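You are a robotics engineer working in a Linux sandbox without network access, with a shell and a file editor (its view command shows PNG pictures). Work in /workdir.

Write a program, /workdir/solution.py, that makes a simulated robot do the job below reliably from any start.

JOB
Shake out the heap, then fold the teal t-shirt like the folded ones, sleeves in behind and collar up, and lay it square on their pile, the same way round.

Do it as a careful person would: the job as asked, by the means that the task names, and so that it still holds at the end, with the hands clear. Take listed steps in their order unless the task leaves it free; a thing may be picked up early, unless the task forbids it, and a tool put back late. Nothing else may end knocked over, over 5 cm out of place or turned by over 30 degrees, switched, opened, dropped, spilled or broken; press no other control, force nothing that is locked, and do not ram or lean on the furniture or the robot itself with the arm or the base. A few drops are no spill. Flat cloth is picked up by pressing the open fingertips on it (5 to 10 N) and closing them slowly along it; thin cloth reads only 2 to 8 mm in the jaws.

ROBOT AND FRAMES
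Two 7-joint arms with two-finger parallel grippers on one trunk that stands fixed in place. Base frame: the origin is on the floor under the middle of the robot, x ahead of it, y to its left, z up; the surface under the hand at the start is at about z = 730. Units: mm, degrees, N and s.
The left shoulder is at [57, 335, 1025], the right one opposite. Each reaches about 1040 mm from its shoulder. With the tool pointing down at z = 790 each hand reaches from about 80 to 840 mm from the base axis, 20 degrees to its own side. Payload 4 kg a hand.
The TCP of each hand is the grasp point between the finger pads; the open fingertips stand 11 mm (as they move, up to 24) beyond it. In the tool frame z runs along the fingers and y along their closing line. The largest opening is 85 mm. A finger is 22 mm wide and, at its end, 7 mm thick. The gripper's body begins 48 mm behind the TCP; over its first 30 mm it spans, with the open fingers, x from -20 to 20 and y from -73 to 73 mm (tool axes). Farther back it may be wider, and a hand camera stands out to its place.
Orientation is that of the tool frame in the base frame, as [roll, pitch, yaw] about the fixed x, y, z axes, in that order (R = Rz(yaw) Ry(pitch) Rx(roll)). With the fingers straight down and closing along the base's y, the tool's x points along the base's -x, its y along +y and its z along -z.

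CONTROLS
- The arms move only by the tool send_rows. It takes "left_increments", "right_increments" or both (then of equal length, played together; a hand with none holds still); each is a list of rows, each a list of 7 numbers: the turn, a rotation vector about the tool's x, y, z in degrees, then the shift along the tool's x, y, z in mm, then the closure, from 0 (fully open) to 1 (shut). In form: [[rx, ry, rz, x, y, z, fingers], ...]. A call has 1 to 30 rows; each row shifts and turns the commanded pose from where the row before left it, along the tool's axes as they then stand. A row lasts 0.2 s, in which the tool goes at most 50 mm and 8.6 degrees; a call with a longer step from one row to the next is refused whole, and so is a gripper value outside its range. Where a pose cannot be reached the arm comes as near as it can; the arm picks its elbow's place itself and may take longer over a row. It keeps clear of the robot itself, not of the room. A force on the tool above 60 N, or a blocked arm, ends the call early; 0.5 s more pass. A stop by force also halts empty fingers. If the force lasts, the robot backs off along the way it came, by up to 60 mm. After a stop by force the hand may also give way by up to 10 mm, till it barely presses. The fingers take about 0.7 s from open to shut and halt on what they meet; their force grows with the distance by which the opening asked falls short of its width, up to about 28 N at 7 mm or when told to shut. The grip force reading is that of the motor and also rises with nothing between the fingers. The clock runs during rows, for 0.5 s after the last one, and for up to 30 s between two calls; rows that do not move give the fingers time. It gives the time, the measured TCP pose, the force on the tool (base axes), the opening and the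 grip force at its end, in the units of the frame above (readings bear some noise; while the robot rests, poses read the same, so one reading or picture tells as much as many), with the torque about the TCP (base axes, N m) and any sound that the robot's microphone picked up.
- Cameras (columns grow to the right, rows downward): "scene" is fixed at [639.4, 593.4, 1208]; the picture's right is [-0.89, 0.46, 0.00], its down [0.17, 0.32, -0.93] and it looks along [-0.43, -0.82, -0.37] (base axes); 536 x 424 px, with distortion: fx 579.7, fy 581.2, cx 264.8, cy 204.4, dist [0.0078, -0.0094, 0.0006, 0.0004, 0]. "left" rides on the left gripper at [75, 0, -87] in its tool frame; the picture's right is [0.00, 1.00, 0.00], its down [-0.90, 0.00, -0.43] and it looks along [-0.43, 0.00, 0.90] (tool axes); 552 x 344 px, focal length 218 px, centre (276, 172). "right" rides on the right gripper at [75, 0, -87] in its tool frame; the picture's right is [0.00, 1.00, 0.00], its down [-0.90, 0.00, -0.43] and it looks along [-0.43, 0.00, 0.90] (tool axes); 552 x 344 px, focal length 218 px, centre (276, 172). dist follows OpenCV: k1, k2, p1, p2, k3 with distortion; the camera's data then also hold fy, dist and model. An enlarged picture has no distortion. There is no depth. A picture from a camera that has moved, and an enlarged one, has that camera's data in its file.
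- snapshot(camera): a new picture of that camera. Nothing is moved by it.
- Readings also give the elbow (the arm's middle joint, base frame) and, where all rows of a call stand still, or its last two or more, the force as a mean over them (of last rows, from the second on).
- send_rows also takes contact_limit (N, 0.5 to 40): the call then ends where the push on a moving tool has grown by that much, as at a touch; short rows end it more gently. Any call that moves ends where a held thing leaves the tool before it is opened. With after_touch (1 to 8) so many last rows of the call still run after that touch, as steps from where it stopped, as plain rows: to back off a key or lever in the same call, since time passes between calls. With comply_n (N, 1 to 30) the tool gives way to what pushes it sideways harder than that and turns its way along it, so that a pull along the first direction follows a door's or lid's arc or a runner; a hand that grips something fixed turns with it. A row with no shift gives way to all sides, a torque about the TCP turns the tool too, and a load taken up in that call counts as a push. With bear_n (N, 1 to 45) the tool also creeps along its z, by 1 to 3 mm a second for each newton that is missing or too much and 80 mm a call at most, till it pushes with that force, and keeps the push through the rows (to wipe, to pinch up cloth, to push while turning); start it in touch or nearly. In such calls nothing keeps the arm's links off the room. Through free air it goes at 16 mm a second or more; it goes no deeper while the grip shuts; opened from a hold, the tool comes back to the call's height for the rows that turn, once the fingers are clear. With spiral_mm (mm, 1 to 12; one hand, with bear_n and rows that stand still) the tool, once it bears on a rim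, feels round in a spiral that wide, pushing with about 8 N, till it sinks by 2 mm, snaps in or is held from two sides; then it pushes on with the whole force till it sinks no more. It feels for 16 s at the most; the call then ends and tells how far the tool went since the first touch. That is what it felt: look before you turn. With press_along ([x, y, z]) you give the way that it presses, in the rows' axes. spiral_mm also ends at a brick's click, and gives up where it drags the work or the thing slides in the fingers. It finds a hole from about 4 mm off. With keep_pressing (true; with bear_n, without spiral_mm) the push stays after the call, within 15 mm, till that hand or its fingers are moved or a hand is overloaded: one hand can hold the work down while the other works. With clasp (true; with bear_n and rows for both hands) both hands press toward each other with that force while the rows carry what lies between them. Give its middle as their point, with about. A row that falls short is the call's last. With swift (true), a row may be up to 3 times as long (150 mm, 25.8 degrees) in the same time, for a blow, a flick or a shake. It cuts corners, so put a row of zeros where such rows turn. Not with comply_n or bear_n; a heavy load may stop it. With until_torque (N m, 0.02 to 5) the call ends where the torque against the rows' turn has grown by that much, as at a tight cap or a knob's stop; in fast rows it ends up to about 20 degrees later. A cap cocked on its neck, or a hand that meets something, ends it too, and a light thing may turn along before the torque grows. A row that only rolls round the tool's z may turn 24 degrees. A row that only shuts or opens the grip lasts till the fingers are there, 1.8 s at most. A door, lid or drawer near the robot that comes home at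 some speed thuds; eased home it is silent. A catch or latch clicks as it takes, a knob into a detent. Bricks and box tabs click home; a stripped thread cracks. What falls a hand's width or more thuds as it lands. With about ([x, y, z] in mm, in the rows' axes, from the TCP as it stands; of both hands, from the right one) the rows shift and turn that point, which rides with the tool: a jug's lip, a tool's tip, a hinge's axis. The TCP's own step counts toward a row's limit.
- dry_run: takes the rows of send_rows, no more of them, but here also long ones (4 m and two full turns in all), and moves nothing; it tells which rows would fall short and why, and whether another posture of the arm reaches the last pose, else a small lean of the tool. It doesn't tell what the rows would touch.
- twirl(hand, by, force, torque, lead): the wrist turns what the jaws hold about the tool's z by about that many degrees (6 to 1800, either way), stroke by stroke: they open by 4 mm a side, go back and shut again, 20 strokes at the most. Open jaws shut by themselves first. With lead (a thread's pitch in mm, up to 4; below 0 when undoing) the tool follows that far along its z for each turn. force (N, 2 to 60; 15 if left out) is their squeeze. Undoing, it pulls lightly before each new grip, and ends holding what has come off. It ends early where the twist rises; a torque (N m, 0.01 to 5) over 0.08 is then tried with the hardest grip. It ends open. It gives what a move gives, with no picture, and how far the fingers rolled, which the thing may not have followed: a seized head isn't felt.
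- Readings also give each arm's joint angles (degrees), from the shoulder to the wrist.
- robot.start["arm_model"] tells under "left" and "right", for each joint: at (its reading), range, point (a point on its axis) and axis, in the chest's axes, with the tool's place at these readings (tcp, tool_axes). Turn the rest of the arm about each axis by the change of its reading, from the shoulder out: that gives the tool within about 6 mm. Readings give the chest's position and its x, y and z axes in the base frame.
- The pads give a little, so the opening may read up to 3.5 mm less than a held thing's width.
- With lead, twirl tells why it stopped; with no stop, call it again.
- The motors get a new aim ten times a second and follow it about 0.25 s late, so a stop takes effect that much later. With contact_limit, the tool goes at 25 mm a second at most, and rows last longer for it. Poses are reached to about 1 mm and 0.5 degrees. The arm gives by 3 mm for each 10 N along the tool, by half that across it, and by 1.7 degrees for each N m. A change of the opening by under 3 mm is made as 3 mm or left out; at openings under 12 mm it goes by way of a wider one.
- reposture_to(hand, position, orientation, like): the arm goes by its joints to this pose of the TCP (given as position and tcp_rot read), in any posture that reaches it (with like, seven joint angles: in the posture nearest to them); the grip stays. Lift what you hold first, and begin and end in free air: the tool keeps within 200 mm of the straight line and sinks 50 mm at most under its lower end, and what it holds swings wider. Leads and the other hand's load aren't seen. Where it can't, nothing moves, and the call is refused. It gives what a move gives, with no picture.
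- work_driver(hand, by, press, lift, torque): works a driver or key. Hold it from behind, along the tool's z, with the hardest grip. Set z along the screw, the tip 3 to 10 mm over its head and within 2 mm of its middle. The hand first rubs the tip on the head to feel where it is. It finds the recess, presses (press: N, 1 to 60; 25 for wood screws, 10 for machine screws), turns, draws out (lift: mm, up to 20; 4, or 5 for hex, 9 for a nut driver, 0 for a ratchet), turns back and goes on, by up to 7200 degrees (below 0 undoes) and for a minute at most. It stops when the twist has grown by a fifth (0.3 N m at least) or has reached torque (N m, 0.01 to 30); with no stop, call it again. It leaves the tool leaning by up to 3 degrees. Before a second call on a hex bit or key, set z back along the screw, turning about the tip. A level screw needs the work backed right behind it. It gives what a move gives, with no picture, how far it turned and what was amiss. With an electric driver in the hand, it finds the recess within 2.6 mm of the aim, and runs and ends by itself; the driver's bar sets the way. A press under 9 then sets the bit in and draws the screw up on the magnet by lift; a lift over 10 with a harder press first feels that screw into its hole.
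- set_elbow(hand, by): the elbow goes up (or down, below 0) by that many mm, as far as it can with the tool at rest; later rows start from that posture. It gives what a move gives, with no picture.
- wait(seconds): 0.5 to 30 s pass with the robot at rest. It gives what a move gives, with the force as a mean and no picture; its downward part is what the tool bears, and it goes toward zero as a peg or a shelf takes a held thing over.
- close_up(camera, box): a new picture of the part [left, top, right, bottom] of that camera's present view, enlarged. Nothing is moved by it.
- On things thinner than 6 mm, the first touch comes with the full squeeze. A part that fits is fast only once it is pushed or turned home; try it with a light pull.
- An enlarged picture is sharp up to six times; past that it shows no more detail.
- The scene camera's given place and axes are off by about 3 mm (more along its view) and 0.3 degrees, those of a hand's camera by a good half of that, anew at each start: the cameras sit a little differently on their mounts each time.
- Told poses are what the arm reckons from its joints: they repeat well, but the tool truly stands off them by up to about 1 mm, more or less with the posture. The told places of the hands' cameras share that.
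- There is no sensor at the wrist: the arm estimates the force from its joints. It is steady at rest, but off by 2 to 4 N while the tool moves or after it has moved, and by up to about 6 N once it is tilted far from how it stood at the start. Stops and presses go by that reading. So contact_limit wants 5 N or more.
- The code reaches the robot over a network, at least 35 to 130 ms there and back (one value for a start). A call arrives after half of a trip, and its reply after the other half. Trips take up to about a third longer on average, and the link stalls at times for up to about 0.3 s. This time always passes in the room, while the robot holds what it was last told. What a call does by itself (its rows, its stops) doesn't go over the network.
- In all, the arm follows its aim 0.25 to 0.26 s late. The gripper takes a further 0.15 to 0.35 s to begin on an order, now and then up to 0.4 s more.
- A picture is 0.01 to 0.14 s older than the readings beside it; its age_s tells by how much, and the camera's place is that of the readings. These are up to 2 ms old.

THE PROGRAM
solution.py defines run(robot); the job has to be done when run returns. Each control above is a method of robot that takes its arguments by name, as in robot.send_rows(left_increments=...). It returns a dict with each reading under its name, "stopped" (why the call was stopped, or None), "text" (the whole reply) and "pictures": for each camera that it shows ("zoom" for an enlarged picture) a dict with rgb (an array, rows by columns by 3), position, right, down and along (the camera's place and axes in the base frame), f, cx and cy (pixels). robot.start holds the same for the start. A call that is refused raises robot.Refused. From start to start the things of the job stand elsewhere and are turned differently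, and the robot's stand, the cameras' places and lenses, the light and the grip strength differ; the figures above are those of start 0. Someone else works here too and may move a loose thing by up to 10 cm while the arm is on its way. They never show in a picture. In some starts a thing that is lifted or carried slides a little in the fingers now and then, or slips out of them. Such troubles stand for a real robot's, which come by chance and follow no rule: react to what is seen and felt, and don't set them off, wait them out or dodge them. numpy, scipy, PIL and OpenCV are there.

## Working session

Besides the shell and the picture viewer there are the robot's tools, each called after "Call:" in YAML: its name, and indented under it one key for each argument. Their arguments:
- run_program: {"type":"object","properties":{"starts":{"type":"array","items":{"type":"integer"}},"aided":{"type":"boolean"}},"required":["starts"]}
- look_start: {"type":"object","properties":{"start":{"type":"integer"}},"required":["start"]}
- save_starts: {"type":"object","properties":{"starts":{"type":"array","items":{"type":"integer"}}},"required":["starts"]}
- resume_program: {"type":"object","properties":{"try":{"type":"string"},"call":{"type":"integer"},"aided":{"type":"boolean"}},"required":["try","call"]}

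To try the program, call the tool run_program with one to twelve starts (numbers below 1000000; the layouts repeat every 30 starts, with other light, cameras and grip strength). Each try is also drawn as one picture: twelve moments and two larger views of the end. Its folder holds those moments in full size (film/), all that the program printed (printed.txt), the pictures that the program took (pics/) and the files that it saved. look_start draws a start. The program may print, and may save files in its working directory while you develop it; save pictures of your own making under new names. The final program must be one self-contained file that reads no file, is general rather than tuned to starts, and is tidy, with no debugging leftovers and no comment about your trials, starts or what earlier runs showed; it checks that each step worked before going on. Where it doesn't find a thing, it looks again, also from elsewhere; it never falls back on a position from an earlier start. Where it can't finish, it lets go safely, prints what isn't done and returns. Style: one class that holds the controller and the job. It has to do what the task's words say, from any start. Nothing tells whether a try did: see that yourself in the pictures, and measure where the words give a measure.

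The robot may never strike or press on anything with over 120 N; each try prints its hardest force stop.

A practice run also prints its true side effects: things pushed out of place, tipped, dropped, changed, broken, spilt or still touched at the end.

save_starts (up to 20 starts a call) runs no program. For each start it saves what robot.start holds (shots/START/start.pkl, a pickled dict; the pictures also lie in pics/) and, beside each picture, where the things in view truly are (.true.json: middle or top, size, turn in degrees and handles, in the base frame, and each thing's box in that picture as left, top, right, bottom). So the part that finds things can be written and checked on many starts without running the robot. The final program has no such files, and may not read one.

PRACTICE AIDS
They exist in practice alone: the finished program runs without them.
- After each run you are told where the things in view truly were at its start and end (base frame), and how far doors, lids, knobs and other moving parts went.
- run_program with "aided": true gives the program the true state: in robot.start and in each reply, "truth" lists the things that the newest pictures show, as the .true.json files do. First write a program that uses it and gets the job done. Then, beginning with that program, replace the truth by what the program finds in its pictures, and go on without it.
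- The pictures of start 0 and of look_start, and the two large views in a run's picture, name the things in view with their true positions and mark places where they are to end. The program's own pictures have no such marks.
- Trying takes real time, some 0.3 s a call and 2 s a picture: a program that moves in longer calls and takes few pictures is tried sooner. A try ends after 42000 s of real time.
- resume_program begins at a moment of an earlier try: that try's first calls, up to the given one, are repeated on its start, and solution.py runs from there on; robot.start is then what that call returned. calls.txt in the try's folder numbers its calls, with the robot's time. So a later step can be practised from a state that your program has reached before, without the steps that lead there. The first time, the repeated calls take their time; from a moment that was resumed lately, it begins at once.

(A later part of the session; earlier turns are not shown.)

```bash
cd /workdir; ls; ls runs; cut -c1-330 runs/007_start3/log.txt | head -80
```

```text
base.py
core.py
e1.py
e2.py
e3.py
kin.py
mk.sh
mock0.py
pics
runs
shots
sim
solution.py
src
start0
tile.py
tmp
vis.py
002_start1
004_start0
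005_start0
005_start1
005_start2
005_start3
006_start0
006_start1
006_start10
006_start12
006_start15
006_start19
006_start2
006_start22
006_start3
006_start5
006_start6
006_start9
007_start3
007_start8
[   33 c   8.5] went left | l 400,150,1340 e0,0,0 F-0,1,-1 w85.3 g0 q8,-1,-19,57,-1,99,2 el-0,1,0 | r 444,-120,1114 e0,0,0 F-1,-0,1 w85.3 g0 q10,19,-29,73,9,90,143 el26,-41,-3
[   65 c  16.4] went right | l 400,150,1340 e-0,0,0 F-0,1,-1 w85.3 g0 q8,-1,-19,57,-1,99,2 el-1,1,-0 | r 400,-150,1340 e-0,-0,0 F-2,-0,2 w85.3 g0 q19,-1,-8,57,-1,99,1 el2,-1,0
[   70 c  17.2] sent 1 | l 400,150,1340 e-0,0,0 F0,2,-1 w85.3 g0 q8,-1,-19,57,-1,99,1 el-0,1,0 | r 400,-150,1340 e-0,0,-0 F0,0,2 w85.3 g0 q19,-1,-8,58,-0,98,1 el-2,-2,-1
[   73 c  17.2] (np.complex128(281.54968230326944+442.8480025127222j), np.complex128(0.999964813340282+0.00838880690769348j))
[   98 c  23.8] went right | l 400,150,1340 e-0,0,0 F-0,1,-1 w85.3 g0 q8,-1,-19,57,-1,99,1 el-1,1,0 | r 640,-410,900 e0,-0,0 F-0,-1,1 w85.3 g0 q-6,44,5,68,-3,68,100 el2,8,1
[  124 c  29.9] went left | l 740,130,900 e-0,-0,0 F-0,-0,0 w85.3 g0 q18,63,6,29,-5,85,-105 el-1,-4,8 | r 640,-410,900 e0,0,0 F0,-1,1 w85.3 g0 q-6,44,5,68,-3,68,100 el2,8,1
[  124 c  29.9] >> pinch ({'right': ((640-410j), 90), 'left': ((740+130j), 90)}, 90)
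[  146 c  34.4] sent 14 | l 740,130,764 e-0,0,-0 F-1,-0,0 w39.7 g0 q7,80,-55,28,54,84,60 el27,71,-35 | r 639,-410,763 e-1,0,-1 F1,-2,0 w40.0 g0 q-6,54,4,75,-4,51,101 el2,10,1
[  167 c  38.0] sent 8 bear_n | l 741,130,754 e1,-0,-10 F-3,1,8 w0.0 g20 q6,80,-55,30,54,82,60 el27,72,-38 | r 640,-410,754 e1,-0,-9 F-3,-0,8 w0.0 g20 q-6,55,4,75,-4,50,101 el7,8,-5
[  167 c  38.0] XX pinch RuntimeError('the right hand is empty')
[  167 c  38.0] the right hand is empty
[  167 c  38.0] after | l 741,130,754 e1,-0,-10 F-3,1,8 w0.0 g20 q6,80,-55,30,54,82,60 el27,72,-38 | r 640,-410,754 e1,-0,-9 F-3,-0,8 w0.0 g20 q-6,55,4,75,-4,50,101 el7,8,-5
[  178 c  39.6] waited | l 741,130,754 e1,-0,-10 F-3,1,8 w0.0 g20 q6,80,-55,29,54,82,60 el27,72,-38 | r 640,-410,754 e1,-0,-9 F-3,-0,8 w0.0 g20 q-6,55,4,75,-4,50,101 el7,8,-5
[  187 c  41.8] sent 7 | l 714,131,894 e-1,0,-7 F-0,1,1 w40.0 g0 q6,68,-57,32,51,92,58 el33,75,-32 | r 614,-409,896 e-0,0,-4 F0,0,1 w40.0 g0 q-6,41,4,75,-3,64,100 el1,6,1
[  202 c  45.7] went left | l 400,150,1340 e-0,0,0 F2,-1,-0 w40.0 g0 q27,-1,-0,58,-0,98,1 el-1,3,-1 | r 614,-410,896 e-1,0,-4 F1,-1,-0 w40.0 g0 q-6,41,4,75,-3,64,100 el2,6,1
[  229 c  51.5] went right | l 400,150,1340 e-0,0,-0 F0,-1,-0 w40.0 g0 q27,-1,-0,58,-0,98,1 el-0,3,-1 | r 400,-150,1341 e-0,-0,1 F-0,-2,0 w40.0 g0 q28,-1,1,57,-0,99,1 el1,-2,0
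[  263 c  59.4] went right | l 400,151,1340 e0,1,-0 F1,0,-0 w40.0 g0 q27,-1,-0,58,-0,98,1 el-0,3,-1 | r 291,-418,900 e1,2,0 F0,-0,-1 w40.0 g0 q-23,8,4,130,-6,46,142 el1,3,0
[  263 c  59.4]      !! the right forearm leant on something, up to 19 N
[  309 c  68.2] went left | l 860,41,900 e0,1,-0 F-1,0,0 w40.0 g0 q17,67,1,28,-11,57,-157 el2,3,9 | r 290,-419,900 e-0,1,0 F2,-2,-0 w40.0 g0 q-23,8,4,130,-6,46,142 el1,3,0
[  309 c  68.2]      !! the right forearm leant on something, up to 16 N
[  309 c  68.2] >> pinch ({'right': ((290-420j), 90), 'left': ((860+40j), 90)}, 90)
[  331 c  72.3] sent 14 | l 851,46,892 e0,0,0 F-1,-0,0 w39.1 g0 q7,74,-64,27,58,64,6 el31,71,-38 | r 291,-417,889 e0,0,0 F1,-1,2 w40.0 g0 q-23,10,4,131,-7,44,143 el3,1,-1
[  331 c  72.3]      !! the right forearm leant on something, up to 51 N
[  331 c  72.3]      !! hardest press of base, trunk or arm so far: 32 N
[  331 c  72.3]      !! stops so far: 1
[  331 c  72.3]      !! stopped in row 12 (right hand): the arm was blocked (forearm on something outside); the commanded pose is now the measured one
[  331 c  72.3] XX pinch RuntimeError('stopped in row 12 (right hand): the arm was blocked (forearm on something outside); the commanded pose is now the measured one')
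[  331 c  72.3] stopped in row 12 (right hand): the arm was blocked (forearm on something outside); the commanded pose is now the measured one
[  340 c  74.3] sent 6 | l 851,46,889 e-1,1,-3 F-0,0,0 w47.3 g0 q9,72,-46,26,39,62,-21 el24,55,-20 | r 291,-418,889 e0,-0,0 F-3,-1,-1 w48.1 g0 q-22,9,4,131,-6,44,142 el1,3,-0
[  340 c  74.3]      !! the right forearm leant on something, up to 19 N
[  340 c  74.3]      !! hardest press of base, trunk or arm so far: 32 N
[  340 c  74.3]      !! stops so far: 1
[  345 c  75.3] elbow | l 851,46,889 e-1,1,-3 F-0,0,0 w47.3 g0 q9,72,-46,26,39,62,-21 el24,55,-20 | r 291,-418,889 e0,-0,0 F-3,-1,-1 w48.1 g0 q-22,9,4,131,-6,44,142 el1,3,-0
[  345 c  75.3]      !! right hand out of reach, approached as far as the arm can: row 1
[  345 c  75.3]      !! hardest press of base, trunk or arm so far: 32 N
[  345 c  75.3]      !! stops so far: 1
[  349 c  76.1] went right | l 851,46,889 e-1,1,-3 F-0,0,-0 w47.3 g0 q9,72,-46,26,39,62,-21 el24,55,-20 | r 291,-418,889 e0,-0,0 F-3,-2,-1 w48.1 g0 q-22,9,4,131,-6,44,142 el1,3,-0
[  349 c  76.1]      !! hardest press of base, trunk or arm so far: 32 N
[  349 c  76.1]      !! stops so far: 1
[  365 c  79.9] sent 7 | l 399,148,1341 e-1,-2,1 F-1,0,-1 w85.3 g0 q-40,2,-70,55,3,99,-1 el6,7,0 | r 401,-151,1340 e1,-1,0 F-1,-0,-0 w84.7 g0 q-82,-14,-73,56,-29,105,22 el-19,114,-15
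[  365 c  79.9]      !! hardest press of base, trunk or arm so far: 32 N
[  365 c  79.9]      !! stops so far: 1
[  386 c  84.8] went left | l 400,150,1340 e-0,0,-0 F1,1,0 w85.3 g0 q-15,0,-41,56,-1,99,1 el-1,0,0 | r 401,-151,1340 e1,-1,0 F-1,-0,-0 w84.7 g0 q-82,-14,-73,56,-29,105,22 el-19,114,-15
[  386 c  84.8]      !! hardest press of base, trunk or arm so far: 32 N
[  386 c  84.8]      !! stops so far: 1
[  413 c  90.6] went right | l 400,150,1340 e-0,0,-0 F-0,2,-1 w85.3 g0 q-15,0,-41,56,-1,99,1 el-1,0,0 | r 400,-150,1340 e-0,-0,0 F-0,-1,-1 w84.7 g0 q20,-1,-7,57,-0,99,1 el-0,-2,-1
[  413 c  90.6]      !! hardest press of base, trunk or arm so far: 32 N
[  413 c  90.6]      !! stops so far: 1
[  415 c  90.6] {'stopped': None, 'text': 'every row is in reach', 'every row is in reach': ''}
[  428 c  94.3] went right | l 399,150,1340 e-1,0,-0 F-0,1,-2 w85.3 g0 q-15,0,-41,56,-1,99,1 el-1,0,0 | r 260,200,1000 e-0,0,0 F0,-1,1 w84.7 g0 q71,37,4,62,-3,81,-48 el-3,1,4
[  428 c  94.3]      !! hardest press of base, trunk or arm so far: 32 N
[  428 c  94.3]      !! stops so far: 1
[  428 c  94.3] refused it found no way there; nothing moved
```

```bash
cd /workdir; cat src/main.py
```

```text
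"""Shakes out a heaped t-shirt, folds it and lays it on the pile of folded ones.

Lengths are in mm and angles in degrees. A place on the table is the complex number x + iy.
A place on a shirt is counted from its middle line at the armpits: real toward the collar,
imaginary to the side. A placement (origin, axis) turns the second into the first.
A hand's pose is [x, y, z, yaw, tilt x, tilt y, opening]: yaw is the way its camera stands out,
tilt the way its fingers lean from straight down.
"""
import cv2
import numpy as np
from scipy import ndimage
from scipy.interpolate import PchipInterpolator, interp1d
from scipy.spatial.distance import cdist
from scipy.spatial.transform import Rotation

LEFT, RIGHT = HANDS = ("left", "right")
SIDE = {LEFT: 1, RIGHT: -1}
SHOULDER = {LEFT: np.array([57.0, 335.0, 1025.0]), RIGHT: np.array([57.0, -335.0, 1025.0])}
UPPER_ARM, FOREARM, HAND = 421.0, 314.0, 310.0
JAW = 40.0
FINGERS_IN_VIEW = np.array([(0, 325), (50, 264), (108, 254), (135, 234), (174, 193), (213, 193),
                            (213, 242), (190, 298), (276, 298), (276, 344), (0, 344)])

TABLE, PILE_TOP = 730.0, 766.0
TOUCH = 25.0
CELL = 2.0
GRID = (110 + CELL * np.arange(445))[:, None] + 1j * (-540 + CELL * np.arange(665))

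HEM, CUFF, COLLAR = -360 + 230j, 116 + 345j, 282 + 70j
HALF_OUTLINE = np.array([HEM, 230j, -7 + 279j, CUFF, 222 + 174j, 250 + 136j, 268 + 84j, COLLAR, 264 + 40j])
PRINT = 35.0
HALF_WIDTH, LENGTH = 139.0, 356.0
CREASE = COLLAR.real - LENGTH


def toward(angle):
    return np.exp(1j * np.radians(angle))


def heading(way):
    return np.angle(way, deg=True)


def unit(way):
    return way / (np.abs(way) + 1e-9)


def dot(a, b):
    return (a * np.conj(b)).real


def flat(point):
    return complex(point[0], point[1])


def wrap(angle, period=360.0):
    return (angle + period / 2) % period - period / 2


def on_side(place, side):
    return complex(place.real, side * place.imag)


def outline(low=-np.inf, high=np.inf, end=-np.inf):
    """Points and outward normals round the shirt, folded in at two sides and at the hem's end."""
    corners = np.r_[HALF_OUTLINE, HALF_OUTLINE[::-1].conj(), HEM]
    corners = np.maximum(corners.real, end) + 1j * np.clip(corners.imag, low, high)
    walked = np.r_[0, np.cumsum(np.abs(np.diff(corners)) + 1e-6)]
    points = np.interp(np.arange(3, walked[-1], 6), walked, corners)
    return points, 1j * unit(np.roll(points, -1) - np.roll(points, 1))


def cell(places):
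    index = (np.asarray(places) - GRID[0, 0]) / CELL
    return np.array([index.real, index.imag])


def sample(field, places):
    return ndimage.map_coordinates(field, cell(np.atleast_1d(places)), order=1, mode="nearest")


def signed_distance(mask):
    """Distance to the edge of a region, below zero inside it."""
    steps = ndimage.distance_transform_edt(~mask) - ndimage.distance_transform_edt(mask)
    return ndimage.gaussian_filter(CELL * (steps - 0.5 * np.sign(steps)), 1)


def slope(field, places):
    return unit(sum(way * (sample(field, places + 4 * way) - sample(field, places - 4 * way)) for way in (1, 1j)))


def largest(mask):
    labels, count = ndimage.label(mask)
    return labels == 1 + np.argmax(np.bincount(labels.ravel())[1:]) if count else mask


def enclosed(places):
    corners = np.round(cell(places)[::-1].T).astype(np.int32)
    return cv2.fillPoly(np.zeros(GRID.shape, np.uint8), [corners], 1) > 0


class ShirtFolder:
    def __init__(self, robot):
        self.robot = robot
        self.state = robot.start
        self.aim = {hand: self.start_pose(hand) for hand in HANDS}
        self.queue = []
        self.twist = {}
        self.pictures = []
        self.shirt = self.distance = self.ink = None
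        self.pile = self.placement = None

    # ------------------------------------------------------------------ arms

    def position(self, hand):
        return np.array(self.state[hand + "_position"], float)

    def rotation(self, hand):
        return Rotation.from_euler("xyz", self.state[hand + "_tcp_rot"], degrees=True)

    @staticmethod
    def outward(hand, place):
        return place - flat(SHOULDER[hand])

    def start_pose(self, hand):
        position = self.position(hand)
        near = heading(self.outward(hand, flat(position))) - SIDE[hand] * self.state[hand + "_joint angles"][6]
        yaw = heading(flat(self.rotation(hand).apply([1, 0, 0])))
        return np.array([*position, near + wrap(yaw - near), 0, 0, 85])

    def lean_range(self, hand, place, z):
        """The least and the greatest outward lean of the fingers with which the arm reaches a point."""
        lean = np.arange(-40.0, 130.0, 0.25)
        out = abs(self.outward(hand, place)) - HAND * np.sin(np.radians(lean))
        up = z - SHOULDER[hand][2] + HAND * np.cos(np.radians(lean))
        span = np.hypot(out, up)
        bend = np.arccos(np.clip((FOREARM ** 2 + span ** 2 - UPPER_ARM ** 2) / (2 * FOREARM * span), -1, 1))
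        wrist = np.degrees(np.arctan2(up, out) - bend) - lean + 90
        excess = np.maximum.reduce([span - 718, 275 - span, 170 - out, 3 * (wrist - 105), 0 * lean])
        best = np.flatnonzero(excess <= excess.min())
        return lean[best[0]], lean[best[-1]]

    def frame(self, hand, pose):
        out, tilt = unit(self.outward(hand, flat(pose))), flat(pose[4:6])
        tilt += out * (np.clip(dot(tilt, out), *self.lean_range(hand, flat(pose), pose[2])) - dot(tilt, out))
        return (Rotation.from_rotvec([tilt.imag, -tilt.real, 0], degrees=True)
                * Rotation.from_euler("xz", [180, pose[3]], degrees=True))

    def joints(self, hand, pose):
        """Where foot, shoulder, elbow, wrist and TCP are when the elbow is at its highest."""
        shoulder, wrist = SHOULDER[hand], pose[:3] - self.frame(hand, pose).apply([0, 0, HAND])
        span = np.linalg.norm(wrist - shoulder)
        way = (wrist - shoulder) / span
        along = min((UPPER_ARM ** 2 + span ** 2 - FOREARM ** 2) / (2 * span), UPPER_ARM)
        up = ([0, 0, 1] - way[2] * way) / np.hypot(way[0], way[1])
        elbow = shoulder + along * way + np.sqrt(UPPER_ARM ** 2 - along ** 2) * up
        return np.array([[*shoulder[:2], TABLE], shoulder, elbow, wrist, pose[:3]])

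    def go(self, hand, pose):
        """Takes a free hand to a pose by its joints, with the elbow high and a little inward."""
        _, shoulder, elbow, wrist, tcp = self.joints(hand, pose)
        out = unit(flat(wrist - shoulder))
        upper, fore, tool = (np.degrees(np.arctan2(dot(flat(link), out), link[2])) for link in (elbow - shoulder, wrist - elbow, tcp - wrist))
        like = [-SIDE[hand] * heading(out), upper, 8, fore - upper, 0, wrap(tool - fore), SIDE[hand] * (heading(out) - pose[3])]
        self.state = self.robot.reposture_to(hand=hand, position=pose[:3].tolist(), like=[float(angle) for angle in like],
                                             orientation=self.frame(hand, pose).as_euler("xyz", degrees=True).tolist())
        self.aim = {**self.aim, hand: pose}

    def reaches(self, places):
        """Whether both hands can pinch at these places without the arms meeting."""
        if any(not 200 < abs(self.outward(hand, place)) < 900 for hand, place in places.items()):
            return False
        arms = [interp1d(range(5), self.joints(hand, self.pose(hand, place, TABLE + 80)), axis=0)(np.linspace(0, 4, 33))
                for hand, place in places.items()]
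        return cdist(*arms).min() > 135

    def pose(self, hand, place=None, z=None, yaw=None, tilt=0j, opening=None):
        """The hand's aimed pose with the given parts changed."""
        place = flat(self.aim[hand]) if place is None else place
        given = [place.real, place.imag, z, yaw, tilt.real, tilt.imag, opening]
        return np.array([old if new is None else new for old, new in zip(self.aim[hand], given)], float)

    def pair(self, middle, line, span, z):
        """Poses of the two holding hands, the left one lying toward the heading line from the right one."""
        return {hand: self.pose(hand, middle + SIDE[hand] * span / 2 * toward(line), z, line + self.twist[hand])
                for hand in HANDS}

    def held_line(self):
        left, right = flat(self.aim[LEFT]), flat(self.aim[RIGHT])
        return (left + right) / 2, 90 + wrap(heading(left - right) - 90), abs(left - right)

    def glide(self, *stops, speed=600.0, ease=True):
        """Queues one even move through the stops, each a dict of poses by hand."""
        keys = [self.aim]
        for stop in stops:
            keys.append({**keys[-1], **stop})
        ways = {hand: interp1d(np.linspace(0, 1, len(keys)), [key[hand] for key in keys], axis=0) for hand in HANDS}
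        share = np.linspace(0, 1, len(stops) * max(3, 24 // len(stops)) + 1)
        cost = np.full(len(share) - 1, 1e-4)
        for hand, way in ways.items():
            poses = way(share)
            frames = Rotation.concatenate([self.frame(hand, pose) for pose in poses])
            turns = np.degrees((frames[:-1].inv() * frames[1:]).magnitude())
            shifts = np.linalg.norm(np.diff(poses[:, :3], axis=0), axis=1)
            cost = np.maximum.reduce([cost, turns / (20 if speed > 200 else 7), shifts / (speed * 0.2)])
        total = np.r_[0, np.cumsum(cost)]
        rows = np.ones(max(1, int(np.ceil(total[-1] + ease - 0.05))))
        rows[[0, -1]] = 0.5 if ease else 1.0
        for at in np.interp(np.cumsum(rows) / rows.sum() * total[-1], total, share):
            self.queue.append({hand: way(at) for hand, way in ways.items()})
        self.aim = keys[-1]

    def pause(self, rows):
        self.queue += [{hand: pose.copy() for hand, pose in self.aim.items()}] * rows

    def increments(self, hand, poses):
        position, frame, rows = self.position(hand), self.rotation(hand), []
        for pose in poses:
            turn = (frame.inv() * self.frame(hand, pose)).as_rotvec(degrees=True)
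            shift = frame.inv().apply(pose[:3] - position)
            turn *= min(1, 25 / max(np.linalg.norm(turn), 1e-9))
            shift *= min(1, 148 / max(np.linalg.norm(shift), 1e-9))
            rows.append([float(value) for value in (*turn, *shift, np.clip(1 - pose[6] / 85, 0, 1))])
            position, frame = position + frame.apply(shift), frame * Rotation.from_rotvec(turn, degrees=True)
        return rows

    def send(self, hands=HANDS, **options):
        """Plays the queued rows. A stop that was not asked for or a lost hold raises RuntimeError."""
        while self.queue:
            batch, self.queue = self.queue[:30], self.queue[30:]
            rows = {hand + "_increments": self.increments(hand, [row[hand] for row in batch]) for hand in hands}
            steps = np.concatenate(list(rows.values()))
            if np.linalg.norm(steps[:, :3], axis=1).max() > 8.5 or np.linalg.norm(steps[:, 3:6], axis=1).max() > 49.5:
                rows["swift"] = True
            self.state = self.robot.send_rows(**rows, **options)
            if self.state["stopped"]:
                self.queue = []
                self.aim = dict(min(batch, key=lambda row: sum(np.linalg.norm(row[hand][:3] - self.position(hand)) for hand in hands)))
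                self.settle()
                if "contact_limit" not in options:
                    raise RuntimeError(self.state["stopped"])
        self.check_hold()

    def settle(self):
        """Takes the places where the hands are as their aims."""
        self.aim = {hand: np.r_[self.position(hand), self.aim[hand][3:]] for hand in HANDS}

    def check_hold(self):
        for hand in self.twist:
            if self.state[hand + "_grip_width"] < 1.0:
                raise RuntimeError(f"the {hand} hand is empty")

    # ------------------------------------------------------------------ gripping

    def level_grip(self, hand, place, yaw):
        """The nearest yaw, and the tilt, with which both fingertips reach the table at a place."""
        out = heading(self.outward(hand, place))
        lean = np.clip(0, *self.lean_range(hand, place, TABLE + 50))
        limit = max(55 - 1.5 * abs(lean), 0) if lean else 90
        off = np.clip(wrap(yaw - out, 180), -limit, limit)
        return yaw + off - wrap(yaw - out, 180), toward(out + off) * lean / np.cos(np.radians(off))

    def grip_near(self, hand, place, yaw):
        """The place nearest to the given one where both fingertips come down on the shirt, and the yaw there."""
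        yaw = self.level_grip(hand, place, yaw)[0]
        spots = GRID[self.shirt & (np.abs(GRID - place) < 120)]
        for pad in (7 + 0.5j * JAW, 7 - 0.5j * JAW, -7 + 0.5j * JAW, -7 - 0.5j * JAW):
            spots = spots[sample(self.distance, spots + pad * toward(yaw)) < -3]
        if not len(spots):
            raise RuntimeError("there is no cloth to pinch")
        return spots[np.argmin(np.abs(spots - place))], yaw

    def choose_turns(self, stops):
        """Half turns of the hands that suit wrists and cameras at all stops, each of (place, yaw) by hand."""
        hands = list(stops[0])

        def strain(turns):
            rolls, worst = [], 0.0
            for stop in stops:
                cameras = []
                for hand, turn in zip(hands, turns):
                    place, yaw = stop[hand]
                    cameras.append(place + 75 * toward(yaw + turn))
                    rolls.append(abs(yaw + turn - heading(self.outward(hand, place))))
                    worst = max(worst, rolls[-1], -270 - cameras[-1].imag)
                if len(cameras) == 2:
                    worst = max(worst, 245 - abs(cameras[0] - cameras[1]))
            return max(worst, 130) + 0.1 * np.mean(rolls)

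        return dict(zip(hands, min((180.0 * (np.array(turns) - 3) for turns in np.ndindex(*[7] * len(hands))), key=strain)))

    def pinch(self, grips, line=0.0, later=(), floor=TABLE):
        """Presses the open fingertips on the cloth and shuts them. grips: (place, yaw) by hand.

        later holds (middle, line, span) of the poses that the pair of hands will pass.
        """
        stops = [grips] + [{hand: (middle + SIDE[hand] * span / 2 * toward(turned), grips[hand][1] + turned - line) for hand in grips}
                           for middle, turned, span in later]
        turns, above, down = self.choose_turns(stops), {}, {}
        for hand, (place, yaw) in grips.items():
            yaw, tilt = self.level_grip(hand, place, yaw + turns[hand])
            place -= 24 * np.radians(1) * tilt
            above[hand] = self.pose(hand, place, floor + 170, yaw, tilt, JAW)
            down[hand] = self.pose(hand, place, floor + TOUCH + 9, yaw, tilt, JAW)
        self.glide(above)
        self.glide(down, speed=300)
        self.send()
        self.settle()
        for step, opening in enumerate((JAW, JAW, JAW, JAW - 8, JAW - 16, JAW - 24, 0, 0)):
            self.glide({hand: self.pose(hand, flat(self.aim[hand]) + 0.2 * (-1) ** step, tilt=flat(down[hand][4:6]), opening=opening)
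                        for hand in grips}, ease=False)
< truncated lines 312-402 >
...ast of it out."""
        edge = GRID[np.abs(distance) < 1][::3]
        points, normals = shape[0][::2], shape[1][::2]
        middle, turns = edge.mean(), heading(slope(distance, edge)[:, None] / normals)
        votes = np.zeros((90, 120, 120), np.float32)
        for change in (-2, -1, 0, 1, 2):
            turn = (np.round(turns / 4).astype(int) + change) % 90
            origin = (edge[:, None] - toward(4 * turn) * points - middle) / 10 + 60.5 + 60.5j
            np.add.at(votes, (turn, *(np.clip(part, 0, 119).astype(int) for part in (origin.real, origin.imag))), 1)
        votes = ndimage.gaussian_filter(votes, (0.5, 0.9, 0.9), mode="wrap")
        peaks = np.argwhere((votes == ndimage.maximum_filter(votes, 5, mode="wrap")) & (votes > 0))
        results = []
        for turn, row, column in peaks[np.argsort(-votes[tuple(peaks.T)])[:30]]:
            (origin, axis), matched = self.refine(distance, shape, (middle + 10 * complex(row - 60, column - 60), toward(4 * turn)))
            left_out = ((distance < -6) & ~enclosed(origin + axis * points)).sum() * CELL ** 2
            results.append((matched - left_out / 50, (origin, axis)))
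        return max(results, key=lambda result: result[0])[1]

    def on_shirt(self, places):
        return self.placement[0] + self.placement[1] * places

    def cloth(self, placement):
        """The places that the shirt covers, counted as on a shirt at this placement."""
        return (GRID[self.shirt] - placement[0]) / placement[1]

    def misfit(self, shape):
        """By how much the shirt falls short of each point of an outline, and how far it sticks out of it."""
        places = self.on_shirt(shape[0])
        return sample(self.distance, places), signed_distance(enclosed(places))[self.shirt].max()

    def face_up(self):
        return (self.ink & (np.abs(GRID - self.on_shirt(PRINT)) < 85)).sum() * CELL ** 2 > 3000

    def edge_at(self, side, start, end):
        """How far from its middle line the shirt ends on one side, at every 20 mm along it."""
        cloth = self.cloth(self.placement)
        bands = (side * cloth.imag[np.abs(cloth.real - along) < 4] for along in np.arange(start, end, 20))
        return np.array([band.max(initial=0) for band in bands])

    # ------------------------------------------------------------------ shaking out

    def hang_and_trail(self, end_z):
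        """Lifts the shirt in the right hand, shakes it and draws it out on the table. Gives its loose tip."""
        top, end = 720 + 110j, 300 - 380j
        self.glide({RIGHT: self.pose(RIGHT, z=TABLE + 200)},
                   {RIGHT: self.pose(RIGHT, top, 1520, heading(self.outward(RIGHT, top)))}, speed=500)
        for shift, z in ((-70j, 1450), (0, 1520), (-70j, 1450), (0, 1520)):
            self.glide({RIGHT: self.pose(RIGHT, top + shift, z)}, ease=False)
        self.pause(1)
        self.glide({RIGHT: self.pose(RIGHT, end, end_z, heading(self.outward(RIGHT, end)))}, speed=400)
        self.look([LEFT])
        cloth = GRID[self.shirt]
        return cloth[np.argmax(dot(cloth, top - end))], heading(top - end)

    def lay_by_diagonal(self):
        """Finds two opposite corners by hanging the shirt twice from its lowest tip, and lays it down by them."""
        cloth = GRID[self.shirt & (np.abs(self.outward(RIGHT, GRID) - 0) < 830) & (GRID.real > 240)]
        if not len(cloth):
            raise RuntimeError("the shirt is out of reach")
        tip = cloth[np.argmax(np.abs(cloth - cloth.mean()))]
        inward = unit(cloth.mean() - tip)
        self.pinch({RIGHT: self.grip_near(RIGHT, tip + 30 * inward, heading(inward))})
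        tip, way = self.hang_and_trail(TABLE + 110)
        self.release()
        self.pinch({RIGHT: self.grip_near(RIGHT, tip, way)})
        tip, way = self.hang_and_trail(TABLE + 250)
        self.pinch({LEFT: self.grip_near(LEFT, tip, way)}, way, [(450 + 0j, 110, 700)])
        self.twist[RIGHT] = 90.0 * np.sign(self.aim[RIGHT][3] - way + 1e-3)
        self.hang_and_lay(380 - 85j, 110, 440, 790)

    def hang_and_lay(self, middle, line, drop, longest):
        """Lifts the shirt in both hands, pulls it taut, shakes it and lays it down toward the robot."""
        span = np.linalg.norm(self.position(LEFT) - self.position(RIGHT))
        away, top = toward(line - 90), TABLE + TOUCH + drop + 15
        start = middle + away * min(drop + 50, 620)
        self.carry(start - 90 * away, line, span, top)
        self.send()
        self.settle()
        self.glide(self.pair(start - 90 * away, line, max(longest, span + 20), top), speed=50, ease=False)
        self.send(contact_limit=6)
        span = self.held_line()[2]
        for back, dip in ((180, 50), (70, 0), (180, 50)):
            self.glide(self.pair(start - back * away, line, span, top - dip), ease=False)
        self.glide(self.pair(start, line, span, top), speed=450, ease=False)
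        self.pause(1)
        self.glide(self.pair(middle + 30 * away, line, span, TABLE + TOUCH + 25), self.pair(middle, line, span, TABLE + TOUCH + 12), speed=400)
        self.release()

    def carry(self, middle, line, span, z):
        """Queues lifting the pair of hands and swinging them round to a pose."""
        start, (middle0, line0, span0) = dict(self.aim), self.held_line()
        stops = []
        for share in np.linspace(0, 1, 9)[1:]:
            across = share ** 1.5
            stop = self.pair(middle0 + across * (middle - middle0), line0 + across * (line - line0), span0 + share * (span - span0), z)
            for hand, pose in stop.items():
                pose[2] += (1 - share) * (start[hand][2] - z)
                pose[3] += (1 - share) * (start[hand][3] - line0 - self.twist[hand])
            stops.append(stop)
        self.glide(*stops, speed=500)

    def corner(self, corner):
        """The tip of the cloth that stands for a corner of the fitted outline, and how far off it lies."""
        place = self.on_shirt(corner)
        cloth = GRID[self.shirt]
        tip = cloth[np.argmax(dot(cloth - place, self.placement[1] * unit(corner + 80)) - 0.3 * np.abs(cloth - place))]
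        return tip, abs(tip - place)

    def lay_by_corners(self):
        """Lays the shirt open by two neighbouring corners, if two show; best by one side, collar to the left."""
        corners = {(kind, side): self.corner(on_side(kind, side)) for kind in (HEM, CUFF) for side in (1, -1)}
        options = []
        for right, (right_tip, right_off) in corners.items():
            for left, (left_tip, left_off) in corners.items():
                line = 90 + wrap(heading(left_tip - right_tip) - 90)
                if (right[0] == left[0]) == (right[1] == left[1]) or max(right_off, left_off) > 130 or abs(line - 90) > 115:
                    continue
                if abs(left_tip - right_tip) > 280 and self.reaches({LEFT: left_tip, RIGHT: right_tip}):
                    cost = {(HEM, CUFF): 0, (HEM, HEM): 150, (CUFF, CUFF): 200, (CUFF, HEM): 300}[right[0], left[0]]
                    options.append((cost + right_off + left_off + 60 * (self.face_up() != (right[1] > 0)), right, left, line))
        if not options:
            return False
        _, right, left, line = min(options, key=lambda option: option[0])
        middle, turned, drop, longest = {(HEM, CUFF): (290 - 172j, 100, 645, 500), (CUFF, HEM): (290 - 90j, 80, 645, 500),
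                                         (HEM, HEM): (260 - 140j, 90, 630, 470), (CUFF, CUFF): (320 - 100j, 90, 480, 700)}[right[0], left[0]]
        grips = {hand: self.grip_near(hand, corners[key][0], line) for hand, key in ((LEFT, left), (RIGHT, right))}
        self.pinch(grips, line, [(middle, turned, longest), (middle + drop, turned, longest)])
        self.hang_and_lay(middle, turned, drop, longest)
        return True

    def shake_out(self):
        """One step toward an open shirt. Gives the step to take next."""
        self.placement = self.fit(self.distance, outline())
        gaps, beyond = self.misfit(outline())
        if (np.abs(gaps) < 12).mean() > 0.25 and beyond < 200 and self.lay_by_corners():
            return self.fold_first_side
        self.lay_by_diagonal()
        return self.shake_out

    # ------------------------------------------------------------------ folding

    def fold_over(self, side, width):
        """Turns one side of the face-down shirt in, by its hem corner and its cuff, along a line at this width."""
        origin, axis = self.placement
        grips = {hand: self.grip_near(hand, self.on_shirt(on_side(corner, side)), heading(axis))
                 for hand, corner in ((RIGHT, HEM + 12 - 20j), (LEFT, CUFF - 8 - 28j))}
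        self.pinch(grips, heading(axis), [(self.on_shirt(-120), heading(axis), 460)])
        inward = -1j * side * axis
        travel = {hand: 2 * (dot(origin - place, inward) - width) - JAW / 2 - 6 for hand, (place, _) in grips.items()}
        self.glide(*({hand: self.pose(hand, grips[hand][0] + inward * travel[hand] * (1 - np.cos(angle)) / 2,
                                      TABLE + TOUCH + 14 * angle / np.pi + np.sin(angle) * (15 + 0.25 * travel[hand]))
                      for hand in HANDS} for angle in np.linspace(0, np.pi, 9)[1:]), speed=280)
        self.release(25 * inward)

    def fold_by_hanging(self):
        """Lifts the face-up shirt along its near fold line and lays it face down with that side on top."""
        line, middle = heading(self.placement[1]), 725 - 125j
        grips = {hand: self.grip_near(hand, self.on_shirt(along + 1j * (HALF_WIDTH + 3)), line) for hand, along in ((RIGHT, HEM.real), (LEFT, 240))}
        span, drop = abs(grips[LEFT][0] - grips[RIGHT][0]) + 8, HALF_WIDTH + CUFF.imag
        self.pinch(grips, line, [(middle - drop, 90, span), (middle, 90, span)])
        self.carry(middle - drop, 90, span, TABLE + TOUCH + drop)
        self.pause(2)
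        self.glide(self.pair(middle - 25, 90, span, TABLE + TOUCH + 22), self.pair(middle, 90, span, TABLE + TOUCH + 10), speed=350)
        self.release()

    def fold_first_side(self):
        self.placement = origin, axis = self.fit(self.distance, outline())
        gaps, beyond = self.misfit(outline())
        if (np.abs(gaps) < 15).mean() < 0.8 or gaps.max() > 45 or beyond > 30:
            return self.shake_out()
        if self.face_up():
            if not self.reaches({RIGHT: self.on_shirt(HEM.real + 1j * HALF_WIDTH), LEFT: self.on_shirt(240 + 1j * HALF_WIDTH)}) or axis.imag < -0.2:
                return self.shake_out()
            self.fold_by_hanging()
        else:
            if abs(heading(axis) - 88) > 15 or not 490 < origin.real < 620 or origin.imag > 0:
                return self.shake_out()
            self.fold_over(-1, HALF_WIDTH)
        return self.fold_second_side

    def fold_second_side(self):
        shape = outline(-HALF_WIDTH)
        self.placement = self.fit(self.distance, shape)
        self.placement = self.refine(self.distance, [part[shape[0].imag > 10 - HALF_WIDTH] for part in shape], self.placement)[0]
        gaps, beyond = self.misfit(shape)
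        if (np.abs(gaps) < 25).mean() < 0.85 or beyond > 45 or self.face_up() or self.placement[1].imag < 0.9:
            return self.fold_first_side()
        self.fold_over(1, (3 * HALF_WIDTH - np.median(self.edge_at(-1, -320, 200))) / 2)
        return self.fold_in_half

    def fold_in_half(self):
        shape = outline(-HALF_WIDTH, HALF_WIDTH)
        self.placement = self.refine(self.distance, shape, self.placement)[0]
        gaps, beyond = self.misfit(shape)
        if (np.abs(gaps) < 25).mean() < 0.85 or beyond > 45:
            return self.fold_second_side()
        axis = self.placement[1]
        line = heading(axis) - 90
        grips = {hand: self.grip_near(hand, self.on_shirt(250 - 1j * SIDE[hand] * (HALF_WIDTH - 22)), line) for hand in HANDS}
        middle, span = (grips[LEFT][0] + grips[RIGHT][0]) / 2, abs(grips[LEFT][0] - grips[RIGHT][0]) + 6
        held = dot(middle - self.placement[0], axis)
        slide = np.clip((70 - self.on_shirt(CREASE).imag) / axis.imag, 0, 300)
        end = self.on_shirt(2 * CREASE - held + slide + JAW / 2)
        top = middle + axis * (slide - 38)
        self.pinch(grips, line, [(top, line, span), (end, line, span)])
        self.glide(self.pair(middle - 15 * axis, line, span, TABLE + 110), self.pair(top, line, span, TABLE + 140), speed=280)
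        self.glide(*(self.pair(top + (end - top) * (1 - np.cos(angle)) / 2, line, span, TABLE + 140 - 88 * angle / np.pi + 90 * np.sin(angle))
                     for angle in np.linspace(0, np.pi, 9)[1:]), speed=300)
        self.release(-30 * axis)
        self.placement = (self.on_shirt(2 * CREASE + slide), -axis)
        return self.lay_on_pile

    def lay_on_pile(self):
        shape = outline(-HALF_WIDTH, HALF_WIDTH, CREASE)
        self.placement = self.refine(self.distance, shape, self.placement)[0]
        gaps, beyond = self.misfit(shape)
        if (np.abs(gaps) < 30).mean() < 0.8 or beyond > 60 or not self.face_up():
            return self.fold_in_half()
        axis = self.placement[1]
        line = heading(axis) + 90
        grips = {hand: self.grip_near(hand, self.on_shirt(CREASE - 20 + 1j * SIDE[hand] * (HALF_WIDTH - 30)), line) for hand in HANDS}
        middle, span = (grips[LEFT][0] + grips[RIGHT][0]) / 2, abs(grips[LEFT][0] - grips[RIGHT][0]) + 4
        origin, way = self.pile
        final = heading(way) + 90
        places = np.r_[middle, middle - 60 * axis, origin + way * (CREASE + np.array([346 - 110j, 226 - 10j, 116, 12]))]
        keys = np.c_[places.real, places.imag, [line, line, final - 40, final - 8, final, final],
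                     [TABLE + 50, TABLE + 130, PILE_TOP + 130, PILE_TOP + 130, PILE_TOP + 110, PILE_TOP + TOUCH + 18]]
        walked = np.r_[0, np.cumsum(np.abs(np.diff(places)))]
        path = PchipInterpolator(walked, keys)(np.linspace(0, walked[-1], 25))
        self.pinch(grips, line, [(flat(key), key[2], span) for key in path[::6]])
        self.glide(*(self.pair(flat(key), key[2], span, key[3]) for key in path), speed=220)
        self.release()
        self.placement = self.pile
        return self.check_pile

    def check_pile(self):
        self.find_shirt(PILE_TOP + 8)
        return None

    # ------------------------------------------------------------------ the job

    def work(self):
        step, trouble = self.lay_heap_out, "it ran out of tries"
        for _ in range(MOST_STEPS):
            try:
                self.look()
                self.find_pile()
                step = step()
            except (RuntimeError, self.robot.Refused) as error:
                trouble = str(error)
                self.put_down()
            if step is None:
                return
        self.send()
        print(f"The shirt is not folded on the pile: {trouble}.")

    def lay_heap_out(self):
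        self.lay_by_diagonal()
        return self.shake_out


MOST_STEPS = 12


def run(robot):
    ShirtFolder(robot).work()
```

```bash
cd /workdir; sed -n 308,406p src/main.py
```

```text
        self.settle()
        for step, opening in enumerate((JAW, JAW, JAW, JAW - 8, JAW - 16, JAW - 24, 0, 0)):
            self.glide({hand: self.pose(hand, flat(self.aim[hand]) + 0.2 * (-1) ** step, tilt=flat(down[hand][4:6]), opening=opening)
                        for hand in grips}, ease=False)
        self.twist.update({hand: down[hand][3] - line for hand in grips})
        self.send(list(grips), bear_n=8)
        self.settle()

    def release(self, sweep=0j):
        """Queues opening the fingers, brushing them along by sweep and lifting them off the cloth."""
        hands, self.twist = list(self.twist), {}
        self.pause(1)
        for hand in hands:
            self.aim[hand] = np.r_[self.aim[hand][:6], JAW]
        for shift, rise in ((0j, 1), (0j, 1), (0j, 1), (sweep, 4)):
            self.glide({hand: self.pose(hand, flat(self.aim[hand]) + shift, self.aim[hand][2] + rise) for hand in hands}, speed=150, ease=False)
        self.glide({hand: self.pose(hand, z=self.aim[hand][2] + 130) for hand in hands}, speed=400, ease=False)

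    def put_down(self):
        """Lowers whatever is still held to the table and lets go of it."""
        self.queue = []
        hands, self.twist = list(self.twist), {}
        self.settle()
        self.glide({hand: self.pose(hand, z=PILE_TOP + 90) for hand in hands if self.aim[hand][2] > PILE_TOP + 90}, speed=400)
        self.twist = dict.fromkeys(hands or HANDS)
        self.release()

    # ------------------------------------------------------------------ seeing

    def look_pose(self, hand):
        place = 400 + 150j * SIDE[hand]
        out = self.outward(hand, place)
        return self.pose(hand, place, 1340, heading(out), 25 * unit(out), 85)

    def look(self, hands=HANDS, z=TABLE + 3):
        """Raises the hands, takes their pictures and finds the shirt in them."""
        self.glide({hand: self.look_pose(hand) for hand in hands})
        self.send()
        for hand in hands:
            if np.linalg.norm(self.joints(hand, self.aim[hand])[2] - self.state[hand + "_elbow"]) > 45:
                self.state = self.robot.set_elbow(hand=hand, by=100)
        self.pictures = [self.robot.snapshot(camera=hand)["pictures"][hand] for hand in hands]
        self.find_shirt(z)

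    def colours(self, z):
        """Maps, at a height, of where all cameras see the shirt's teal, the pile's purple and a print."""
        fingers = [FINGERS_IN_VIEW, FINGERS_IN_VIEW * [-1, 1] + [552, 0]]
        clear = cv2.fillPoly(np.ones(self.pictures[0]["rgb"].shape[:2], np.float32), fingers, 0)
        shares = np.full((3, *GRID.shape), np.inf)
        for picture in self.pictures:
            rays = np.dstack([GRID.real, GRID.imag, np.full(GRID.shape, z)]) - picture["position"]
            depth = np.maximum(rays @ picture["along"], 1)
            pixels = np.float32(np.dstack([picture[centre] - 0.5 + picture["f"] * (rays @ picture[axis]) / depth
                                           for centre, axis in (("cx", "right"), ("cy", "down"))]))
            seen = cv2.remap(clear, pixels, None, cv2.INTER_LINEAR) > 0.99
            rgb = cv2.GaussianBlur(cv2.remap(np.float32(picture["rgb"]), pixels, None, cv2.INTER_LINEAR), (0, 0), 1)
            brightness = rgb.sum(2)
            table = seen & (brightness > np.percentile(brightness[seen], 55))
            red, green, blue = np.moveaxis(rgb / np.median(rgb[table], 0), 2, 0)
            contrast = np.array([(green - red) / 0.085, (blue - green) / 0.14, (red - blue) / 0.25])
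            shares = np.where(seen, np.minimum(shares, contrast), shares)
        return np.isfinite(shares) & (shares > 1)

    def find_shirt(self, z):
        teal, purple, ink = self.colours(z)
        teal = ndimage.binary_opening(teal)
        if teal.sum() * CELL ** 2 < 8000:
            raise RuntimeError("the shirt is not in view")
        labels = ndimage.label(ink)[0]
        rims = [np.bincount(labels[ndimage.binary_dilation(cloth, iterations=6)], minlength=labels.max() + 1) for cloth in (teal, purple)]
        self.ink = ink & (rims[0] > rims[1])[labels]
        self.shirt = ndimage.binary_fill_holes(largest(ndimage.binary_closing(teal | self.ink, iterations=4)))
        self.distance = signed_distance(self.shirt)

    def find_pile(self):
        """Updates the placement of the pile's top shirt, unless too little of it shows."""
        top = ndimage.binary_fill_holes(largest(ndimage.binary_opening(self.colours(PILE_TOP - 6)[1], iterations=2)))
        if top.sum() * CELL ** 2 > 1.6 * HALF_WIDTH * LENGTH:
            self.pile = self.fit(signed_distance(top), outline(-HALF_WIDTH + 2, HALF_WIDTH - 2, CREASE + 4))

    @staticmethod
    def refine(distance, shape, placement):
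        """Draws an outline onto the nearest edges. Gives its placement and the length that then matches."""
        (points, normals), (origin, axis) = shape, placement
        for reach in (24, 18, 14, 10, 8, 6, 6, 6):
            places = origin + axis * points
            gaps, ways = sample(distance, places), slope(distance, places)
            weights = np.exp(-(gaps / reach) ** 2 / 2) * (dot(ways, axis * normals) > 0.85)
            rates = np.c_[ways.real, ways.imag, dot(ways, 1j * axis * points) / 300]
            step = -np.linalg.solve(rates.T @ (weights[:, None] * rates) + 0.5 * np.eye(3), rates.T @ (weights * gaps))
            origin, axis = origin + flat(step), axis * np.exp(1j * step[2] / 300)
        return (origin, axis), 6 * weights.sum()

    def fit(self, distance, shape):
        """The placement at which an outline follows most of a region's edge and leaves least of it out."""
        edge = GRID[np.abs(distance) < 1][::3]
        points, normals = shape[0][::2], shape[1][::2]
        middle, turns = edge.mean(), heading(slope(distance, edge)[:, None] / normals)
        votes = np.zeros((90, 120, 120), np.float32)
```

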